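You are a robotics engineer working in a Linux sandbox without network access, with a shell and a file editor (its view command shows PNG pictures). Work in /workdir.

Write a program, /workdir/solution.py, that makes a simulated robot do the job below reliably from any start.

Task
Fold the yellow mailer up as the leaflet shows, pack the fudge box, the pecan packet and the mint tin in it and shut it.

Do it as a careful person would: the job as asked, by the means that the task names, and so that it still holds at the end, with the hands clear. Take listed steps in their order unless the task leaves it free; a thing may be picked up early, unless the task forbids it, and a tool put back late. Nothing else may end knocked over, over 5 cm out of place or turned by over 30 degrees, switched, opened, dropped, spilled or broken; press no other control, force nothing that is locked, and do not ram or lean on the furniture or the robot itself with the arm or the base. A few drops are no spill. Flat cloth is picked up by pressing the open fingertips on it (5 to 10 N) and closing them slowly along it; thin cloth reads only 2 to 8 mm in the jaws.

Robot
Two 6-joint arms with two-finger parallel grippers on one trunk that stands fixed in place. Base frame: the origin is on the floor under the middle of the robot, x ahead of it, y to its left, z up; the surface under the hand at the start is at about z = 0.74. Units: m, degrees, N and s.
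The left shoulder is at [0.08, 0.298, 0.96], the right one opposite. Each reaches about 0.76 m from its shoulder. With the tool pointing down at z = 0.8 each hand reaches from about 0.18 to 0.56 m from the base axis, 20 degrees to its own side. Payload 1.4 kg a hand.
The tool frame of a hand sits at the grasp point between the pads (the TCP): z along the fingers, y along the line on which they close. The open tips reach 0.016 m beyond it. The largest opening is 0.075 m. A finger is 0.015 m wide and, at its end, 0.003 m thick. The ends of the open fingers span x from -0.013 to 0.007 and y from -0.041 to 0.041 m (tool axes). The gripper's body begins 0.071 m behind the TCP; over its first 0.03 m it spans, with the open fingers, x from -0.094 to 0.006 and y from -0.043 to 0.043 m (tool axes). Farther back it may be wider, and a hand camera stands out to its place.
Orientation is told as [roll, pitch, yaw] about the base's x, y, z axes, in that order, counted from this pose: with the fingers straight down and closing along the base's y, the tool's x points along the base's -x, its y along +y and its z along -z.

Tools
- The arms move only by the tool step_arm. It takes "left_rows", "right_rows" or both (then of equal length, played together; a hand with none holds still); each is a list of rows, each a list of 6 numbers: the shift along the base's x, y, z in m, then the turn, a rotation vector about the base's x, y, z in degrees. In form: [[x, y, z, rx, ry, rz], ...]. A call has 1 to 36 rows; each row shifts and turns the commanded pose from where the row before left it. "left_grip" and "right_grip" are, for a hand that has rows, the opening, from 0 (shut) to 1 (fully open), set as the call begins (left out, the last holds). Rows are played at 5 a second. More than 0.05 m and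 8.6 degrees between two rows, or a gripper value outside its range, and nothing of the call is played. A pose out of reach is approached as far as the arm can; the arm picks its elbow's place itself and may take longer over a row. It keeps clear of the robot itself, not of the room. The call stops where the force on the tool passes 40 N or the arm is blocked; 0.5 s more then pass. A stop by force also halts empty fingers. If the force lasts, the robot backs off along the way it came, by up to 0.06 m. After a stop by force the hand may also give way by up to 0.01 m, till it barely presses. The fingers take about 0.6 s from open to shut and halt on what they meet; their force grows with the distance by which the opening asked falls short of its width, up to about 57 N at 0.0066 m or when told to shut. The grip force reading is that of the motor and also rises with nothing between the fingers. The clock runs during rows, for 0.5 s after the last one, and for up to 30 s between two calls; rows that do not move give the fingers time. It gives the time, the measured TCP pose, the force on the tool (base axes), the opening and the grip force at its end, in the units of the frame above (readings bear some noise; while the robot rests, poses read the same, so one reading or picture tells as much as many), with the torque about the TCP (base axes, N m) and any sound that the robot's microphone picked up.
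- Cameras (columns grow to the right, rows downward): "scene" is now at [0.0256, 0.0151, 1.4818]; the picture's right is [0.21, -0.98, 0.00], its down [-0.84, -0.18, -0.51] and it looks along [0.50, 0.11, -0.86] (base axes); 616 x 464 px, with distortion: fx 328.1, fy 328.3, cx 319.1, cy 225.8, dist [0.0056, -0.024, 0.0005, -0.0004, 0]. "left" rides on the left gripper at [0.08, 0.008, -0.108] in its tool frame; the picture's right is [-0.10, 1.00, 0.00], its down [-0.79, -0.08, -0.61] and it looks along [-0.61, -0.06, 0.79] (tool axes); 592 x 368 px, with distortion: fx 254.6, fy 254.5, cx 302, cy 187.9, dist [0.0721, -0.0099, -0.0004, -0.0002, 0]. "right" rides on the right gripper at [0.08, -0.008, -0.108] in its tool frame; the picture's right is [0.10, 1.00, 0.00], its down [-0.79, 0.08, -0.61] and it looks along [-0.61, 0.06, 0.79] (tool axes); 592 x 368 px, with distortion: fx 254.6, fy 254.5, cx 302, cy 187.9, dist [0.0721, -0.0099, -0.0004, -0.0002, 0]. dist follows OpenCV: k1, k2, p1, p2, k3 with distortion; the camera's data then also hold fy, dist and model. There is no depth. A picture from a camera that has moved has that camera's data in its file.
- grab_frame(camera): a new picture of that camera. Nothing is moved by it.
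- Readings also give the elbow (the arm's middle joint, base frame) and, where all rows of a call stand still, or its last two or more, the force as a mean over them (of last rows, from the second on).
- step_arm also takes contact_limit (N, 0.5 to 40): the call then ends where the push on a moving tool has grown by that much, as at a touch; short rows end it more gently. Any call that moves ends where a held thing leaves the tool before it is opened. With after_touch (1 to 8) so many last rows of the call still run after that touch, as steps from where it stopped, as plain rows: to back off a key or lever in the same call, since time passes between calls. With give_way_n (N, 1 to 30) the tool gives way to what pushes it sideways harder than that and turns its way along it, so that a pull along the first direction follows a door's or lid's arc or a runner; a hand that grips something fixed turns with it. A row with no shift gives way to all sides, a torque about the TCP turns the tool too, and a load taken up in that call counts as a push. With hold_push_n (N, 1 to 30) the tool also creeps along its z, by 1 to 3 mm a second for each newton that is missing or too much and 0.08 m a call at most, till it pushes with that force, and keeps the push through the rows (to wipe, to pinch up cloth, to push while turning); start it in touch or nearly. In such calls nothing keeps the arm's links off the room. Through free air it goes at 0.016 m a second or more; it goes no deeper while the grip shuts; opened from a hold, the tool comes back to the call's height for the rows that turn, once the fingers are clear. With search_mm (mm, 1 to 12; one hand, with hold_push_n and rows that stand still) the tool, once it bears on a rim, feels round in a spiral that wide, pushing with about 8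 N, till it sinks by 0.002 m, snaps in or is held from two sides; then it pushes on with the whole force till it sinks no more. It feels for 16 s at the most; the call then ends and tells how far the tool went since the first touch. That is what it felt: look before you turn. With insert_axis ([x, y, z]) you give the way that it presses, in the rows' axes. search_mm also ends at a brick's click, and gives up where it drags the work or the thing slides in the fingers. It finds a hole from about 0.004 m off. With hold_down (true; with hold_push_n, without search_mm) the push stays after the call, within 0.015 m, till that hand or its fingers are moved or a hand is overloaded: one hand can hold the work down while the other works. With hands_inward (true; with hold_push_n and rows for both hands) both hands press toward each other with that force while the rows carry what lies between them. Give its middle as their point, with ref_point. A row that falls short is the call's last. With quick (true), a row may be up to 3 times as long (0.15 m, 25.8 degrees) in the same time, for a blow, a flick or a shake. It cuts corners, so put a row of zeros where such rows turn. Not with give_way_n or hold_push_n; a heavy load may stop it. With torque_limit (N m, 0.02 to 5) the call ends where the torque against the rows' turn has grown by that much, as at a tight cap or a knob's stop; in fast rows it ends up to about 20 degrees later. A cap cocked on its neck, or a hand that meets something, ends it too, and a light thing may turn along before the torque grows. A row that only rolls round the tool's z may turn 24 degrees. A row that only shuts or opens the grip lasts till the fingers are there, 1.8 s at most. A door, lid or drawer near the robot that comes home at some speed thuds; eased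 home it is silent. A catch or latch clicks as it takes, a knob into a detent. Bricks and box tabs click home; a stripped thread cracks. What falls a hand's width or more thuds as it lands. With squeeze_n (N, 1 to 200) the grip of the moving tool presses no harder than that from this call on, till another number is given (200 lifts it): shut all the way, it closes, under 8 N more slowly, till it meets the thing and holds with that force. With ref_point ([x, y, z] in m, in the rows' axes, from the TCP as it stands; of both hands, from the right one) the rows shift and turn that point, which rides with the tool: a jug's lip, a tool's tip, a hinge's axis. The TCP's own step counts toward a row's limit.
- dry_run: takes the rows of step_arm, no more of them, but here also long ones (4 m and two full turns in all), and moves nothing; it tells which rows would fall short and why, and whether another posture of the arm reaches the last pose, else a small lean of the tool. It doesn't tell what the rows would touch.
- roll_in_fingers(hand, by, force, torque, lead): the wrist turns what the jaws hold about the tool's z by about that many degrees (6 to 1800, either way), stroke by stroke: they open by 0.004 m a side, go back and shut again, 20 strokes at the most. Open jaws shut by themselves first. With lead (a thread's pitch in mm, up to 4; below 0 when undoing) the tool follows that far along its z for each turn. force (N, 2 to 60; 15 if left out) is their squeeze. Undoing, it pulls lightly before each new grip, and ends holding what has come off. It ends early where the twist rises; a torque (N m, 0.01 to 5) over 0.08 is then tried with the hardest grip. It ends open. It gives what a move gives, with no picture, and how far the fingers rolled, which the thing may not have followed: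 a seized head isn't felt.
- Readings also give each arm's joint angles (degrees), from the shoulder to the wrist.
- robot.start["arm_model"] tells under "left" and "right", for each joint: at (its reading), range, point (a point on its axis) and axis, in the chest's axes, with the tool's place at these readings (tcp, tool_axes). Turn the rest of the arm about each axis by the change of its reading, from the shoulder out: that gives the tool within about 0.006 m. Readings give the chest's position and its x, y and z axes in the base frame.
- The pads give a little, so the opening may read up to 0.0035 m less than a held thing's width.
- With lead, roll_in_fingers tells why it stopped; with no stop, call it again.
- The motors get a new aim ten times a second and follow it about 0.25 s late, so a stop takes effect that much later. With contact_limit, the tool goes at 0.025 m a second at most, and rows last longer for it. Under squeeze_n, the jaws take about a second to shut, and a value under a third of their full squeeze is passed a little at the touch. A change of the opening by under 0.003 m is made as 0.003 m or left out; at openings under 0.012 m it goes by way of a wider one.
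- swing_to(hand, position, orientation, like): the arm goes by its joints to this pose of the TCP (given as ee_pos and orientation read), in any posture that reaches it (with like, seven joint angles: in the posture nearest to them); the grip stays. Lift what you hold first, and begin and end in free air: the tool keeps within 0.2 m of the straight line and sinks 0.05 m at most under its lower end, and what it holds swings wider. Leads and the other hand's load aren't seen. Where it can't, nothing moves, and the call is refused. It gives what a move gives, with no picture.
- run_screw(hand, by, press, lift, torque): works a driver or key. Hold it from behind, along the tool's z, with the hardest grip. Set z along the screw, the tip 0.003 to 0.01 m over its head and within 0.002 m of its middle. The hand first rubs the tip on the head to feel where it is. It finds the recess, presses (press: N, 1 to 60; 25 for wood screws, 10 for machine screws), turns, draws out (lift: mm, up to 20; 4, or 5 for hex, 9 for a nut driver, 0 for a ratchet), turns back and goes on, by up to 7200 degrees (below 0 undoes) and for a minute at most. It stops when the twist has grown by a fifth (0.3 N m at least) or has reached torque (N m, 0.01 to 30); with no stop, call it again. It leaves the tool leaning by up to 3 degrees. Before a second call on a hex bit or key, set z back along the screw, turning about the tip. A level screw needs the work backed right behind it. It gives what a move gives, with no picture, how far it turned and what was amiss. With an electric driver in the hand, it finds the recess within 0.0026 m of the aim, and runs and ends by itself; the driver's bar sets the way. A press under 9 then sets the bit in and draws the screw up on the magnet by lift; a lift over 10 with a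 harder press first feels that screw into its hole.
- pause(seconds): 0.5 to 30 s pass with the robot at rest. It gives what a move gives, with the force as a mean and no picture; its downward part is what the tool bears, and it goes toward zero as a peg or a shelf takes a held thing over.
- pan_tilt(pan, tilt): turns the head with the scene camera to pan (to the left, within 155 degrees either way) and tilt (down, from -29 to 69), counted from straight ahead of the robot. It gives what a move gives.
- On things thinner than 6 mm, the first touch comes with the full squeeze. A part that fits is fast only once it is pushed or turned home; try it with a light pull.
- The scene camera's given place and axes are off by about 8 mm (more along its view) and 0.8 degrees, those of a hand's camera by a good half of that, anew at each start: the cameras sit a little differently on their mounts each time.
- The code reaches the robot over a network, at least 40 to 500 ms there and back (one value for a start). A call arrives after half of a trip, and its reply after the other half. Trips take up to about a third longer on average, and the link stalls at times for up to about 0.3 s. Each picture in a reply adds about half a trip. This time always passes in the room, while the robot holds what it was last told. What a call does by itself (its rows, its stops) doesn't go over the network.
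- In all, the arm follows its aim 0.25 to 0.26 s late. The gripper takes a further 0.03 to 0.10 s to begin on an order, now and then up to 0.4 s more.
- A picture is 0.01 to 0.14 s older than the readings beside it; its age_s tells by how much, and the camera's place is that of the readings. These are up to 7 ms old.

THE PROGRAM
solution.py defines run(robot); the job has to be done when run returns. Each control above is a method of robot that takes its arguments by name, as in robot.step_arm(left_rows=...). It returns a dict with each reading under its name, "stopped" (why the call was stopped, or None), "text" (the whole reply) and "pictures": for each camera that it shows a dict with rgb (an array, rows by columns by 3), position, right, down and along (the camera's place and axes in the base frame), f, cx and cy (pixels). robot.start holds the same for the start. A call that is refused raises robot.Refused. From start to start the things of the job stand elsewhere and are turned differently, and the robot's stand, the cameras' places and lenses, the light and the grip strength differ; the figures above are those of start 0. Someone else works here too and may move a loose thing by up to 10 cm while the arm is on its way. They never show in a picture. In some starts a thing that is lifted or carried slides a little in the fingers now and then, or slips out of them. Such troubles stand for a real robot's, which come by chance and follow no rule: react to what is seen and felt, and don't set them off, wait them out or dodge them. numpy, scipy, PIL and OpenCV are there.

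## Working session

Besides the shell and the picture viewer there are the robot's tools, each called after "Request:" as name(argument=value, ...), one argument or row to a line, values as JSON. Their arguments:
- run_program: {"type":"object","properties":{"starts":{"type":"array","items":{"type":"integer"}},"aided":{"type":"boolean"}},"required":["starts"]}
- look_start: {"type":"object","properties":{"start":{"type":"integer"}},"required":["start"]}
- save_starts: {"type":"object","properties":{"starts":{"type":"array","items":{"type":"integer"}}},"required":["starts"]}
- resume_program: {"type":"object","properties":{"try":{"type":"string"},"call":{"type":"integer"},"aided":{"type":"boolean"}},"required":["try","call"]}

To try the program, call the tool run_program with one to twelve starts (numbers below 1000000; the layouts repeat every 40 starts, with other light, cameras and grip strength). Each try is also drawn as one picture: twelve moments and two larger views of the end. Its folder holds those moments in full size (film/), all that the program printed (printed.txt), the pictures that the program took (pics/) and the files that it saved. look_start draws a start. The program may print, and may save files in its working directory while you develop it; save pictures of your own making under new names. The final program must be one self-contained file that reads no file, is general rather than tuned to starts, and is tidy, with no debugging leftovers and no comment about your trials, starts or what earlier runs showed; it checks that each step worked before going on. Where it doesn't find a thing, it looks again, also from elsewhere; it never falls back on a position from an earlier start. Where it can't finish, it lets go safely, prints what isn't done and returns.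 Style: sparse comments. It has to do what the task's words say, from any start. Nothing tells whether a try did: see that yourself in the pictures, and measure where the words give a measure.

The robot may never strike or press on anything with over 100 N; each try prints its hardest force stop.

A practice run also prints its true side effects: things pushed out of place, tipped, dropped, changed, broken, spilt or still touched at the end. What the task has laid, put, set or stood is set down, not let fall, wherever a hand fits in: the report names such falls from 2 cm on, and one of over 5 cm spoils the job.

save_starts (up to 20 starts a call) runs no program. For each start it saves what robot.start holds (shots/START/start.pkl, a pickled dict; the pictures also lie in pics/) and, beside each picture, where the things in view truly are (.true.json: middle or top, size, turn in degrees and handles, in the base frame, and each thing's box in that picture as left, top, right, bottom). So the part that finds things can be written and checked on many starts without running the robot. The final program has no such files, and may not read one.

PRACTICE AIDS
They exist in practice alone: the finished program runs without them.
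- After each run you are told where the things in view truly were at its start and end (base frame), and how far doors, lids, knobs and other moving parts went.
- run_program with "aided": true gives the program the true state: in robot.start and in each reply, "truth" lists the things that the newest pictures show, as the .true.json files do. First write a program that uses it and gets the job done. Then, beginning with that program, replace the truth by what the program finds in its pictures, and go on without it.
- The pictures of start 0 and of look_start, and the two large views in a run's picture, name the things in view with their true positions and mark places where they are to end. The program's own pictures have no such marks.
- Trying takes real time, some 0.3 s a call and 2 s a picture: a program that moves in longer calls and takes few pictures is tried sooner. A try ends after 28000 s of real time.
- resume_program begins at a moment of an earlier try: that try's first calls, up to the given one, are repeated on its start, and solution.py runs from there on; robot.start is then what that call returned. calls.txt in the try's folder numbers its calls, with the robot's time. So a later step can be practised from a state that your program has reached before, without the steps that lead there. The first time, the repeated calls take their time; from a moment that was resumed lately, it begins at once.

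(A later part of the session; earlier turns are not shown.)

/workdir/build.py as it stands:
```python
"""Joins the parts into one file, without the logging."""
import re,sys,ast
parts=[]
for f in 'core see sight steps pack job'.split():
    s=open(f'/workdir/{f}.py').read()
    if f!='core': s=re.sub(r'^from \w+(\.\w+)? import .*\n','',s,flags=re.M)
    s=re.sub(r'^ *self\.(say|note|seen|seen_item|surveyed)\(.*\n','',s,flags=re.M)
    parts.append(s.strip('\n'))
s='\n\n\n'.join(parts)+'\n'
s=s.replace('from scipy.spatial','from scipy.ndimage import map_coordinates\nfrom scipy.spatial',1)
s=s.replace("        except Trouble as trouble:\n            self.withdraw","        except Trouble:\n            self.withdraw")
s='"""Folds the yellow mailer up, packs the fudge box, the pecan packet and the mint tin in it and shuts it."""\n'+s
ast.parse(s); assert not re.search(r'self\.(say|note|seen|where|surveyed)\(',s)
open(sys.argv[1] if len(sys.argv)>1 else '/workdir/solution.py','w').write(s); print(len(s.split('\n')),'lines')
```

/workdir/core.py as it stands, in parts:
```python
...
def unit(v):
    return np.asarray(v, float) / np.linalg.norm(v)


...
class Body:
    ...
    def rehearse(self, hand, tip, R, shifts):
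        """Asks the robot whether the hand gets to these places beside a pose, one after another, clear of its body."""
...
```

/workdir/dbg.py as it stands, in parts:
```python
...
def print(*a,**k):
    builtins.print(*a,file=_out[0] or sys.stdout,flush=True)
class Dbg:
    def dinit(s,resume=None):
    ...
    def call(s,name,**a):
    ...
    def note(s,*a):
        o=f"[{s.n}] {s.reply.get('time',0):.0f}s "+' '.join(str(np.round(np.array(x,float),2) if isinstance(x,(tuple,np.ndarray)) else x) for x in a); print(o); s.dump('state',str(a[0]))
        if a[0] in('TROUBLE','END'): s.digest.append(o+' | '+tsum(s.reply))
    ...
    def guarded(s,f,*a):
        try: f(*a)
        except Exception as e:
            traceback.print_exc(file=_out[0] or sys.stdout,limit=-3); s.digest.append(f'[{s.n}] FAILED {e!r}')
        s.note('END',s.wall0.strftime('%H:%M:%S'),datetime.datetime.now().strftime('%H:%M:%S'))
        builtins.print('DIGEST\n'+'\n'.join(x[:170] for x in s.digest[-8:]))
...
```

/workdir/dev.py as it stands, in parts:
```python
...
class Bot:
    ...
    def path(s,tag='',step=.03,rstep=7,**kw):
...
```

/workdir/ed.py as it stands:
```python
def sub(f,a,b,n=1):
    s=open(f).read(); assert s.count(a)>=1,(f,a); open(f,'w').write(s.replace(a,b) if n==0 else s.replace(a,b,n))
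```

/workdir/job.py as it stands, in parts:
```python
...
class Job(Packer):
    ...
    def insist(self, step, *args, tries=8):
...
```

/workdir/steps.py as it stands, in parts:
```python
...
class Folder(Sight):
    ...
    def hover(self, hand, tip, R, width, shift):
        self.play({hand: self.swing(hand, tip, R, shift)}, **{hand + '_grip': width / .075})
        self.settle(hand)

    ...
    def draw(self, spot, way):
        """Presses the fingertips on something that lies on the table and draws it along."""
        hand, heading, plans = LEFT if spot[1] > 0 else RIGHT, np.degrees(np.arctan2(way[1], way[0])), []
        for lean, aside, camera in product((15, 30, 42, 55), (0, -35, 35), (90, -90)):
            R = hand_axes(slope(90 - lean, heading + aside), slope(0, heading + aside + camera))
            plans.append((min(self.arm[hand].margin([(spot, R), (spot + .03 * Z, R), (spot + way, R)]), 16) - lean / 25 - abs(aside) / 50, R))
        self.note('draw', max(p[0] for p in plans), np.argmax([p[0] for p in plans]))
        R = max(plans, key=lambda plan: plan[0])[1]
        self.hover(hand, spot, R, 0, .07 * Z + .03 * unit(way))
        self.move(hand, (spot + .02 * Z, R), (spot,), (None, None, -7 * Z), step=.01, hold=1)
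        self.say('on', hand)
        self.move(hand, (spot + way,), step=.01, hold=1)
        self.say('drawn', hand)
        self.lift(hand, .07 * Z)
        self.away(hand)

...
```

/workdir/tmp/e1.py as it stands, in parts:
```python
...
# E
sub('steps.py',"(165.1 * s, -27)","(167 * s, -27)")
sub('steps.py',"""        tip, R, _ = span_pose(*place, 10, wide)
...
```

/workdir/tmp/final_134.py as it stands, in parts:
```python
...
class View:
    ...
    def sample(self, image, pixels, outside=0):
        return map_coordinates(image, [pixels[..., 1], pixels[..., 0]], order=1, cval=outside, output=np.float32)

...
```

View /workdir/runs/139_start5032/film.png

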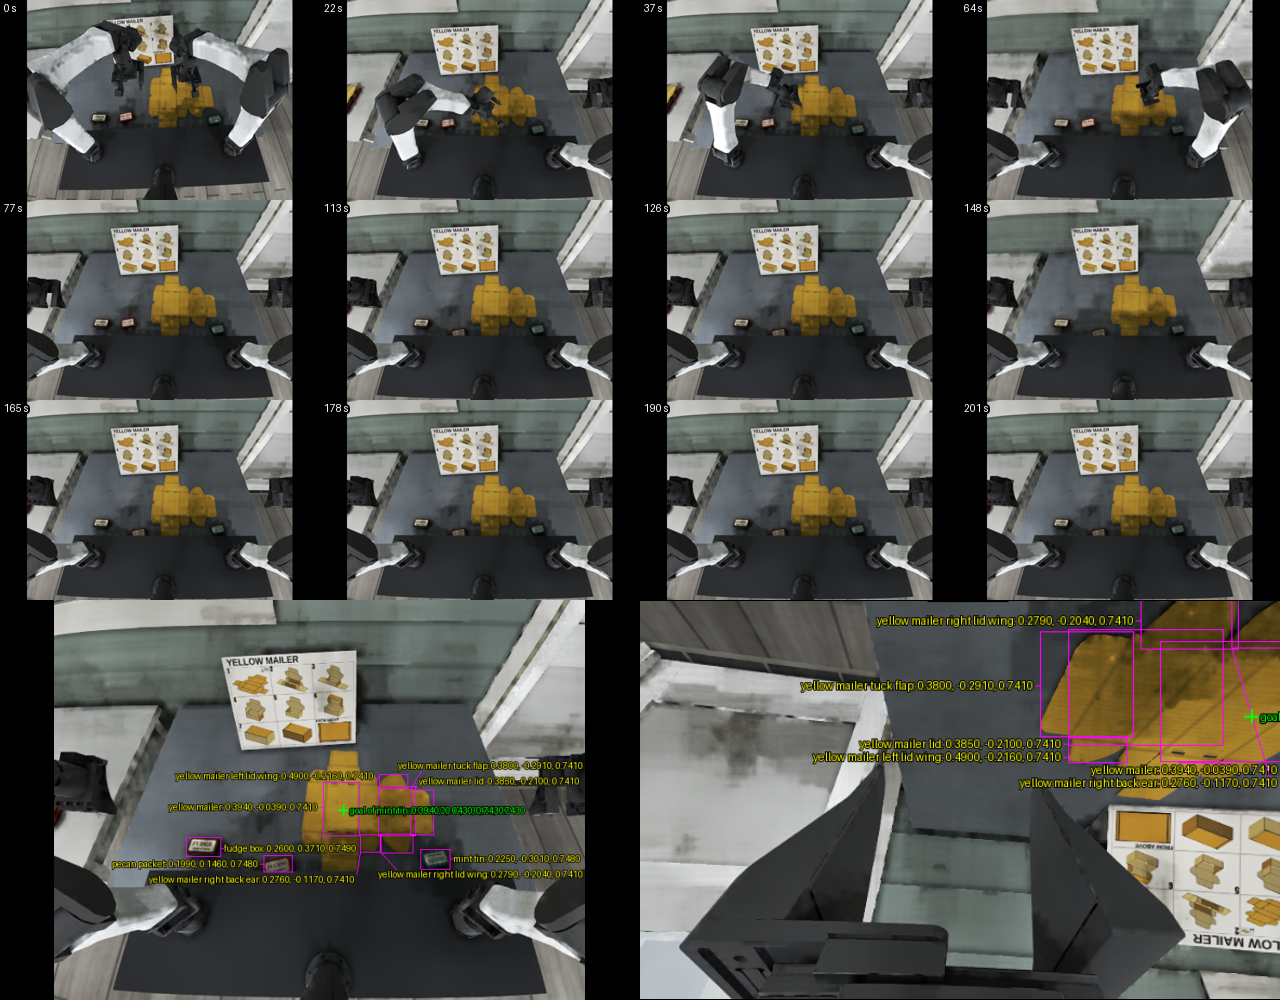

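```bash
cd /workdir; python3 - <<'E'
from ed import sub
sub('steps.py','''        R = max(plans, key=lambda plan: plan[0])[1]
        self.hover(hand, spot, R, 0, .07 * Z + .03 * unit(way))
''','''        plans.sort(key=lambda plan: -plan[0])
        above = .07 * Z + .03 * unit(way)
        R = next((R for _, R in plans if self.rehearse(hand, spot, R, (above, -.005 * (X + Z), way))), plans[0][1])
        self.hover(hand, spot, R, 0, above)
''')
E
cat > solution.py <<'E'
import sys; sys.path.insert(0,'/workdir')
from dbg import *
from job import *
class B(Dbg,Job):
    def test(s):
        s.call('pan_tilt', pan=0, tilt=60)
        s.insist(s.survey)
        s.insist(s.clear_table)
        s.note('items',*[np.r_[m[:2],y] for m,y in s.items.values()])
def run(robot):
    b=B(robot); b.dinit(); b.guarded(b.test)
E
```

```text
(no output)
```

Request:
run_program(
  starts=[5032,5039,5025,5022],
  aided=true,
)

```text
start 5032: the program ran to its end; ended at 183 s after 103 calls; force stops 0; side effects: none; picture: runs/140_start5032/film.png
truly, at the start (base frame, m): yellow mailer middle [0.394, -0.039, 0.741], turned 177.0 degrees; fudge box middle [0.26, 0.371, 0.749], turned -93.0 degrees; yellow mailer inside top [0.394, -0.043, 0.743], turned 177.0 degrees; pecan packet middle [0.261, 0.215, 0.748], turned -78.0 degrees; mint tin middle [0.225, -0.301, 0.748], turned 100.0 degrees; yellow mailer right back ear middle [0.276, -0.117, 0.741], turned to 0.0 degrees (shut 90.0, open 0.0); yellow mailer back wall middle [0.389, -0.125, 0.741], turned to -0.0 degrees (shut 90.0, open 0.0); yellow mailer right outer wall middle [0.268, -0.032, 0.741], turned to -0.0 degrees (shut 90.0, open 0.0); yellow mailer right lid wing middle [0.279, -0.204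, 0.741], turned to 0.0 degrees (shut 90.0, open 0.0); yellow mailer right wall top middle [0.232, -0.03, 0.741], turned to 0.0 degrees (shut 90.0, open 0.0); yellow mailer lid middle [0.385, -0.21, 0.741], turned to -0.0 degrees (shut 90.0, open 0.0); yellow mailer right inner wall middle [0.197, -0.028, 0.741], turned to 0.0 degrees (shut 90.0, open 0.0); yellow mailer right front ear middle [0.285, 0.053, 0.741], turned to -0.0 degrees (shut 90.0, open 0.0); yellow mailer front wall middle [0.399, 0.047, 0.741], turned to 0.0 degrees (shut 90.0, open 0.0); yellow mailer left back ear middle [0.503, -0.13, 0.741], turned to 0.0 degrees (shut 90.0, open 0.0); yellow mailer tuck flap middle [0.38, -0.291, 0.741], turned to -0.0 degrees (shut 90.0, open 0.0)
truly, at the end (base frame, m): yellow mailer middle [0.394, -0.039, 0.741], turned 177.0 degrees; fudge box middle [0.26, 0.371, 0.749], turned -93.0 degrees; yellow mailer inside top [0.394, -0.043, 0.743], turned 177.0 degrees; pecan packet middle [0.378, 0.38, 0.748], turned -20.0 degrees; mint tin middle [0.282, -0.414, 0.748], turned -136.0 degrees; yellow mailer tuck flap middle [0.38, -0.291, 0.741], turned to -0.0 degrees (shut 90.0, open 0.0); yellow mailer right lid wing middle [0.279, -0.204, 0.741], turned to 0.0 degrees (shut 90.0, open 0.0); yellow mailer lid middle [0.385, -0.21, 0.741], turned to -0.0 degrees (shut 90.0, open 0.0); yellow mailer right back ear middle [0.276, -0.117, 0.741], turned to 0.0 degrees (shut 90.0, open 0.0); yellow mailer left lid wing middle [0.49, -0.216, 0.741], turned to 0.0 degrees (shut 90.0, open 0.0); yellow mailer back wall middle [0.389, -0.125, 0.741], turned to -0.0 degrees (shut 90.0, open 0.0)
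truly, parts that move: yellow mailer right back ear turns from 90 (shut) to 0 (open) degrees: 0 at the start, 0 to 0 on the way, 0 at the end; yellow mailer back wall turns from 90 (shut) to 0 (open) degrees: -0 at the start, -0 to -0 on the way, -0 at the end; yellow mailer right outer wall turns from 90 (shut) to 0 (open) degrees: -0 at the start, -0 to -0 on the way, -0 at the end; yellow mailer right lid wing turns from 90 (shut) to 0 (open) degrees: 0 at the start, 0 to 0 on the way, 0 at the end; yellow mailer right wall top turns from 90 (shut) to 0 (open) degrees: 0 at the start, 0 to 0 on the way, 0 at the end; yellow mailer lid turns from 90 (shut) to 0 (open) degrees: -0 at the start, -0 to -0 on the way, -0 at the end; yellow mailer right inner wall turns from 90 (shut) to 0 (open) degrees: 0 at the start, 0 to 0 on the way, 0 at the end; yellow mailer right front ear turns from 90 (shut) to 0 (open) degrees: -0 at the start, -0 to -0 on the way, -0 at the end
DIGEST
[52] 101s TROUBLE clear_table the pecan packet is not in the fingers park>fetch>pick>check_load | M[0.394, -0.039, 0.741] y177 t0 
[103] 183s END 16:08:34 16:10:17 | M[0.394, -0.039, 0.741] y177 t0

start 5039: the program ran to its end; ended at 179 s after 113 calls; force stops 0; side effects: none; picture: runs/140_start5039/film.png
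truly, at the start (base frame, m): yellow mailer middle [0.47, 0.007, 0.741], turned 86.0 degrees; fudge box middle [0.301, 0.305, 0.749], turned 177.0 degrees; yellow mailer inside top [0.466, 0.008, 0.743], turned 86.0 degrees; pecan packet middle [0.19, 0.206, 0.748], turned 65.0 degrees; mint tin middle [0.257, -0.201, 0.748], turned 100.0 degrees; yellow mailer left lid wing middle [0.292, -0.087, 0.741], turned to 0.0 degrees (shut 90.0, open 0.0); yellow mailer lid middle [0.299, 0.019, 0.741], turned to -0.0 degrees (shut 90.0, open 0.0); yellow mailer tuck flap middle [0.218, 0.024, 0.741], turned to -0.0 degrees (shut 90.0, open 0.0); yellow mailer right lid wing middle [0.306, 0.124, 0.741], turned to 0.0 degrees (shut 90.0, open 0.0); yellow mailer left back ear middle [0.378, -0.101, 0.741], turned to 0.0 degrees (shut 90.0, open 0.0); yellow mailer back wall middle [0.384, 0.013, 0.741], turned to -0.0 degrees (shut 90.0, open 0.0); yellow mailer right back ear middle [0.393, 0.126, 0.741], turned to 0.0 degrees (shut 90.0, open 0.0); yellow mailer left outer wall middle [0.462, -0.118, 0.741], turned to -0.0 degrees (shut 90.0, open 0.0); yellow mailer left wall top middle [0.459, -0.154, 0.741], turned to 0.0 degrees (shut 90.0, open 0.0); yellow mailer right wall top middle [0.481, 0.169, 0.741], turned to 0.0 degrees (shut 90.0, open 0.0); yellow mailer right inner wall middle [0.483, 0.204, 0.741], turned to 0.0 degrees (shut 90.0, open 0.0)
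truly, at the end (base frame, m): yellow mailer middle [0.48, -0.001, 0.742], turned 84.0 degrees; fudge box middle [0.317, 0.374, 0.749], turned 134.0 degrees; yellow mailer inside top [0.476, 0.0, 0.743], turned 84.0 degrees; pecan packet middle [0.435, 0.374, 0.748], turned -22.0 degrees; mint tin middle [0.326, -0.383, 0.748], turned -135.0 degrees; yellow mailer right lid wing middle [0.321, 0.123, 0.742], turned to 0.0 degrees (shut 90.0, open 0.0); yellow mailer left inner wall middle [0.459, -0.197, 0.742], turned to -0.0 degrees (shut 90.0, open 0.0); yellow mailer right inner wall middle [0.501, 0.195, 0.742], turned to -0.0 degrees (shut 90.0, open 0.0)
truly, parts that move: yellow mailer left lid wing turns from 90 (shut) to 0 (open) degrees: 0 at the start, 0 to 0 on the way, 0 at the end; yellow mailer lid turns from 90 (shut) to 0 (open) degrees: -0 at the start, -0 to -0 on the way, -0 at the end; yellow mailer tuck flap turns from 90 (shut) to 0 (open) degrees: -0 at the start, -0 to -0 on the way, 0 at the end; yellow mailer right lid wing turns from 90 (shut) to 0 (open) degrees: 0 at the start, 0 to 0 on the way, 0 at the end; yellow mailer left back ear turns from 90 (shut) to 0 (open) degrees: 0 at the start, 0 to 0 on the way, 0 at the end; yellow mailer back wall turns from 90 (shut) to 0 (open) degrees: -0 at the start, -0 to -0 on the way, 0 at the end; yellow mailer right back ear turns from 90 (shut) to 0 (open) degrees: 0 at the start, 0 to 0 on the way, 0 at the end; yellow mailer left outer wall turns from 90 (shut) to 0 (open) degrees: -0 at the start, -0 to -0 on the way, -0 at the end
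DIGEST
[113] 179s END 16:08:33 16:10:20 | M[0.48, -0.001, 0.742] y84 t0

start 5025: the program ran to its end; ended at 171 s after 104 calls; force stops 0; side effects: none; picture: runs/140_start5025/film.png
truly, at the start (base frame, m): yellow mailer middle [0.452, -0.044, 0.741], turned -116.0 degrees; fudge box middle [0.579, 0.346, 0.749], turned 100.0 degrees; yellow mailer inside top [0.455, -0.046, 0.743], turned -116.0 degrees; pecan packet middle [0.707, 0.111, 0.748], turned -92.0 degrees; mint tin middle [0.705, -0.29, 0.748], turned 50.0 degrees; yellow mailer right front ear middle [0.325, -0.108, 0.741], turned to -0.0 degrees (shut 90.0, open 0.0); yellow mailer right outer wall middle [0.396, -0.157, 0.741], turned to -0.0 degrees (shut 90.0, open 0.0); yellow mailer right wall top middle [0.38, -0.189, 0.741], turned to 0.0 degrees (shut 90.0, open 0.0); yellow mailer right inner wall middle [0.364, -0.221, 0.741], turned to 0.0 degrees (shut 90.0, open 0.0); yellow mailer front wall middle [0.374, -0.006, 0.741], turned to 0.0 degrees (shut 90.0, open 0.0); yellow mailer right back ear middle [0.477, -0.184, 0.741], turned to 0.0 degrees (shut 90.0, open 0.0); yellow mailer back wall middle [0.529, -0.083, 0.741], turned to -0.0 degrees (shut 90.0, open 0.0); yellow mailer left front ear middle [0.426, 0.095, 0.741], turned to -0.0 degrees (shut 90.0, open 0.0); yellow mailer right lid wing middle [0.558, -0.216, 0.741], turned to 0.0 degrees (shut 90.0, open 0.0); yellow mailer left outer wall middle [0.508, 0.068, 0.741], turned to -0.0 degrees (shut 90.0, open 0.0); yellow mailer lid middle [0.605, -0.121, 0.741], turned to -0.0 degrees (shut 90.0, open 0.0)
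truly, at the end (base frame, m): yellow mailer middle [0.448, -0.045, 0.742], turned -115.0 degrees; fudge box middle [0.579, 0.346, 0.749], turned 100.0 degrees; yellow mailer inside top [0.451, -0.047, 0.743], turned -115.0 degrees; pecan packet middle [0.443, 0.372, 0.748], turned 158.0 degrees; mint tin middle [0.515, -0.367, 0.748], turned 18.0 degrees; yellow mailer right inner wall middle [0.365, -0.224, 0.742], turned to 0.0 degrees (shut 90.0, open 0.0); yellow mailer right wall top middle [0.38, -0.192, 0.742], turned to 0.0 degrees (shut 90.0, open 0.0); yellow mailer right outer wall middle [0.395, -0.16, 0.742], turned to 0.0 degrees (shut 90.0, open 0.0); yellow mailer right front ear middle [0.323, -0.113, 0.742], turned to 0.0 degrees (shut 90.0, open 0.0)
truly, parts that move: yellow mailer right front ear turns from 90 (shut) to 0 (open) degrees: -0 at the start, -0 to -0 on the way, 0 at the end; yellow mailer right outer wall turns from 90 (shut) to 0 (open) degrees: -0 at the start, -0 to -0 on the way, 0 at the end; yellow mailer right wall top turns from 90 (shut) to 0 (open) degrees: 0 at the start, 0 to 0 on the way, 0 at the end; yellow mailer right inner wall turns from 90 (shut) to 0 (open) degrees: 0 at the start, 0 to 0 on the way, 0 at the end; yellow mailer front wall turns from 90 (shut) to 0 (open) degrees: 0 at the start, 0 to 0 on the way, 0 at the end; yellow mailer right back ear turns from 90 (shut) to 0 (open) degrees: 0 at the start, 0 to 0 on the way, 0 at the end; yellow mailer back wall turns from 90 (shut) to 0 (open) degrees: -0 at the start, -0 to -0 on the way, 0 at the end; yellow mailer left front ear turns from 90 (shut) to 0 (open) degrees: -0 at the start, -0 to -0 on the way, 0 at the end
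DIGEST
[104] 171s END 16:08:34 16:10:22 | M[0.448, -0.045, 0.742] y-115 t0

start 5022: the program ran to its end; ended at 98 s after 59 calls; force stops 0; side effects: none; picture: runs/140_start5022/film.png
truly, at the start (base frame, m): yellow mailer middle [0.468, 0.041, 0.741], turned 73.0 degrees; fudge box middle [0.351, 0.493, 0.749], turned 165.0 degrees; yellow mailer inside top [0.464, 0.043, 0.743], turned 73.0 degrees; pecan packet middle [0.475, 0.373, 0.748], turned -1.0 degrees; mint tin middle [0.269, -0.122, 0.748], turned 152.0 degrees; yellow mailer left lid wing middle [0.273, -0.01, 0.741], turned to 0.0 degrees (shut 90.0, open 0.0); yellow mailer lid middle [0.303, 0.092, 0.741], turned to -0.0 degrees (shut 90.0, open 0.0); yellow mailer left back ear middle [0.353, -0.043, 0.741], turned to 0.0 degrees (shut 90.0, open 0.0); yellow mailer tuck flap middle [0.226, 0.115, 0.741], turned to -0.0 degrees (shut 90.0, open 0.0); yellow mailer back wall middle [0.385, 0.067, 0.741], turned to -0.0 degrees (shut 90.0, open 0.0); yellow mailer right lid wing middle [0.334, 0.193, 0.741], turned to 0.0 degrees (shut 90.0, open 0.0); yellow mailer left outer wall middle [0.431, -0.079, 0.741], turned to -0.0 degrees (shut 90.0, open 0.0); yellow mailer left wall top middle [0.42, -0.113, 0.741], turned to 0.0 degrees (shut 90.0, open 0.0); yellow mailer right back ear middle [0.419, 0.175, 0.741], turned to 0.0 degrees (shut 90.0, open 0.0); yellow mailer left inner wall middle [0.41, -0.147, 0.741], turned to 0.0 degrees (shut 90.0, open 0.0); yellow mailer right wall top middle [0.515, 0.196, 0.741], turned to 0.0 degrees (shut 90.0, open 0.0)
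truly, at the end (base frame, m): yellow mailer middle [0.468, 0.041, 0.741], turned 73.0 degrees; fudge box middle [0.351, 0.493, 0.749], turned 165.0 degrees; yellow mailer inside top [0.464, 0.043, 0.743], turned 73.0 degrees; pecan packet middle [0.475, 0.373, 0.748], turned -1.0 degrees; mint tin middle [0.319, -0.379, 0.748], turned -136.0 degrees; yellow mailer right lid wing middle [0.334, 0.193, 0.741], turned to 0.0 degrees (shut 90.0, open 0.0); yellow mailer right back ear middle [0.419, 0.175, 0.741], turned to 0.0 degrees (shut 90.0, open 0.0); yellow mailer tuck flap middle [0.226, 0.115, 0.741], turned to -0.0 degrees (shut 90.0, open 0.0); yellow mailer left inner wall middle [0.41, -0.147, 0.741], turned to 0.0 degrees (shut 90.0, open 0.0); yellow mailer right inner wall middle [0.525, 0.23, 0.741], turned to 0.0 degrees (shut 90.0, open 0.0)
truly, parts that move: yellow mailer left lid wing turns from 90 (shut) to 0 (open) degrees: 0 at the start, 0 to 0 on the way, 0 at the end; yellow mailer lid turns from 90 (shut) to 0 (open) degrees: -0 at the start, -0 to -0 on the way, -0 at the end; yellow mailer left back ear turns from 90 (shut) to 0 (open) degrees: 0 at the start, 0 to 0 on the way, 0 at the end; yellow mailer tuck flap turns from 90 (shut) to 0 (open) degrees: -0 at the start, -0 to -0 on the way, -0 at the end; yellow mailer back wall turns from 90 (shut) to 0 (open) degrees: -0 at the start, -0 to -0 on the way, -0 at the end; yellow mailer right lid wing turns from 90 (shut) to 0 (open) degrees: 0 at the start, 0 to 0 on the way, 0 at the end; yellow mailer left outer wall turns from 90 (shut) to 0 (open) degrees: -0 at the start, -0 to -0 on the way, -0 at the end; yellow mailer left wall top turns from 90 (shut) to 0 (open) degrees: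 0 at the start, 0 to 0 on the way, 0 at the end
DIGEST
[59] 98s END 16:08:33 16:09:36 | M[0.468, 0.041, 0.741] y73 t0
```

```bash
cd /workdir; python3 build.py; cp solution.py tmp/final_141.py; diff tmp/final_134.py solution.py; python3 -m py_compile solution.py && echo compiled; grep -nE "self\.(say|note|seen|seen_item|surveyed|where)\(|open\(|pickle|truth|/workdir" solution.py; python3 -c "
import random,os
used={int(d.split('start')[1]) for d in os.listdir('runs') if 'start' in d}
r=random.SystemRandom(); L=r.sample(range(40),12); print([n for n in (40*r.randrange(300,20000)+l for l in L) if n not in used],L)"
```

```text
1888 lines
70a71,74
> def rows_through(poses):
>     return [np.r_[b[0] - a[0], np.degrees(rotvec(b[1] @ a[1].T))].tolist() for a, b in zip(poses, poses[1:])]
> 
> 
238a243,253
>     def rehearse(self, hand, tip, R, shifts):
>         """Asks the robot whether the hand gets to these places beside a pose, one after another, clear of its body."""
>         arm = self.arm[hand]
>         with suppress(OutOfReach, self.robot.Refused):
>             postures = [q for q, _ in self.swing(hand, tip, R, shifts[0])[::-2][::-1]]
>             for shift in shifts[1:]:
>                 postures.append(arm.real.nearly(tip + shift, R, postures[-1]))
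>             rows = rows_through([arm.command, *[arm.aim(q, 0, np.zeros(6)) for q in postures]])
>             return 'body' not in self.call('dry_run', **{hand + '_rows': rows})['text']
>         return False
> 
260,261c275
<                 poses = [s[3] for s in track[first:last + 1]]
<                 options[h + '_rows'] = [np.r_[b[0] - a[0], np.degrees(rotvec(b[1] @ a[1].T))].tolist() for a, b in zip(poses, poses[1:])]
---
>                 options[h + '_rows'] = rows_through([s[3] for s in track[first:last + 1]])
1126,1127c1140,1143
<         R = max(plans, key=lambda plan: plan[0])[1]
<         self.hover(hand, spot, R, 0, .07 * Z + .03 * unit(way))
---
>         plans.sort(key=lambda plan: -plan[0])
>         above = .07 * Z + .03 * unit(way)
>         R = next((R for _, R in plans if self.rehearse(hand, spot, R, (above, -.005 * (X + Z), way))), plans[0][1])
>         self.hover(hand, spot, R, 0, above)
1475a1492,1495
>     def unhindered(self, hand, middle, yaw, lean):
>         tip, R = grasp(middle, yaw, lean)
>         return self.rehearse(hand, tip, R, (.02 * Z - .06 * R[:, 2], -.04 * R[:, 2], 0, CARRY))
> 
1488c1508
<                     if room > need and (name, lean) not in self.shunned:
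---
>                     if room > need and (name, lean) not in self.shunned and self.unhindered(hand, middle, best, lean):
1505a1526,1533
>     def fetch(self, name, hand, yaw, lean):
>         """Picks an item up; a grip that the arm falls short of is not planned again while the item lies there."""
>         try:
>             self.pick(name, hand, yaw, lean)
>         except OutOfReach:
>             self.shunned.add((name, lean))
>             raise
> 
1540c1568,1569
<                     if self.grasp_room(hand, place, yaw, LEAN) > later and self.grasp_room(hand, place, yaw, lean) > now:
---
>                     roomy = self.grasp_room(hand, place, yaw, LEAN) > later and self.grasp_room(hand, place, yaw, lean) > now
>                     if roomy and self.unhindered(hand, place - .012 * X, yaw, LEAN) and self.unhindered(hand, place - .005 * X, yaw, lean):
1564,1568c1593
<         try:
<             self.pick(name, *plan)
<         except OutOfReach:
<             self.shunned.add((name, lean))
<             raise
---
>         self.fetch(name, *plan)
1575a1601
>         self.shunned.clear()
1612c1638
<         self.pick(name, *plan)
---
>         self.fetch(name, *plan)
compiled
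[495294, 797613, 692050, 725246, 476088, 742715, 191241, 66140, 198007, 650821, 65898, 271164] [14, 13, 10, 6, 8, 35, 1, 20, 7, 21, 18, 4]
```

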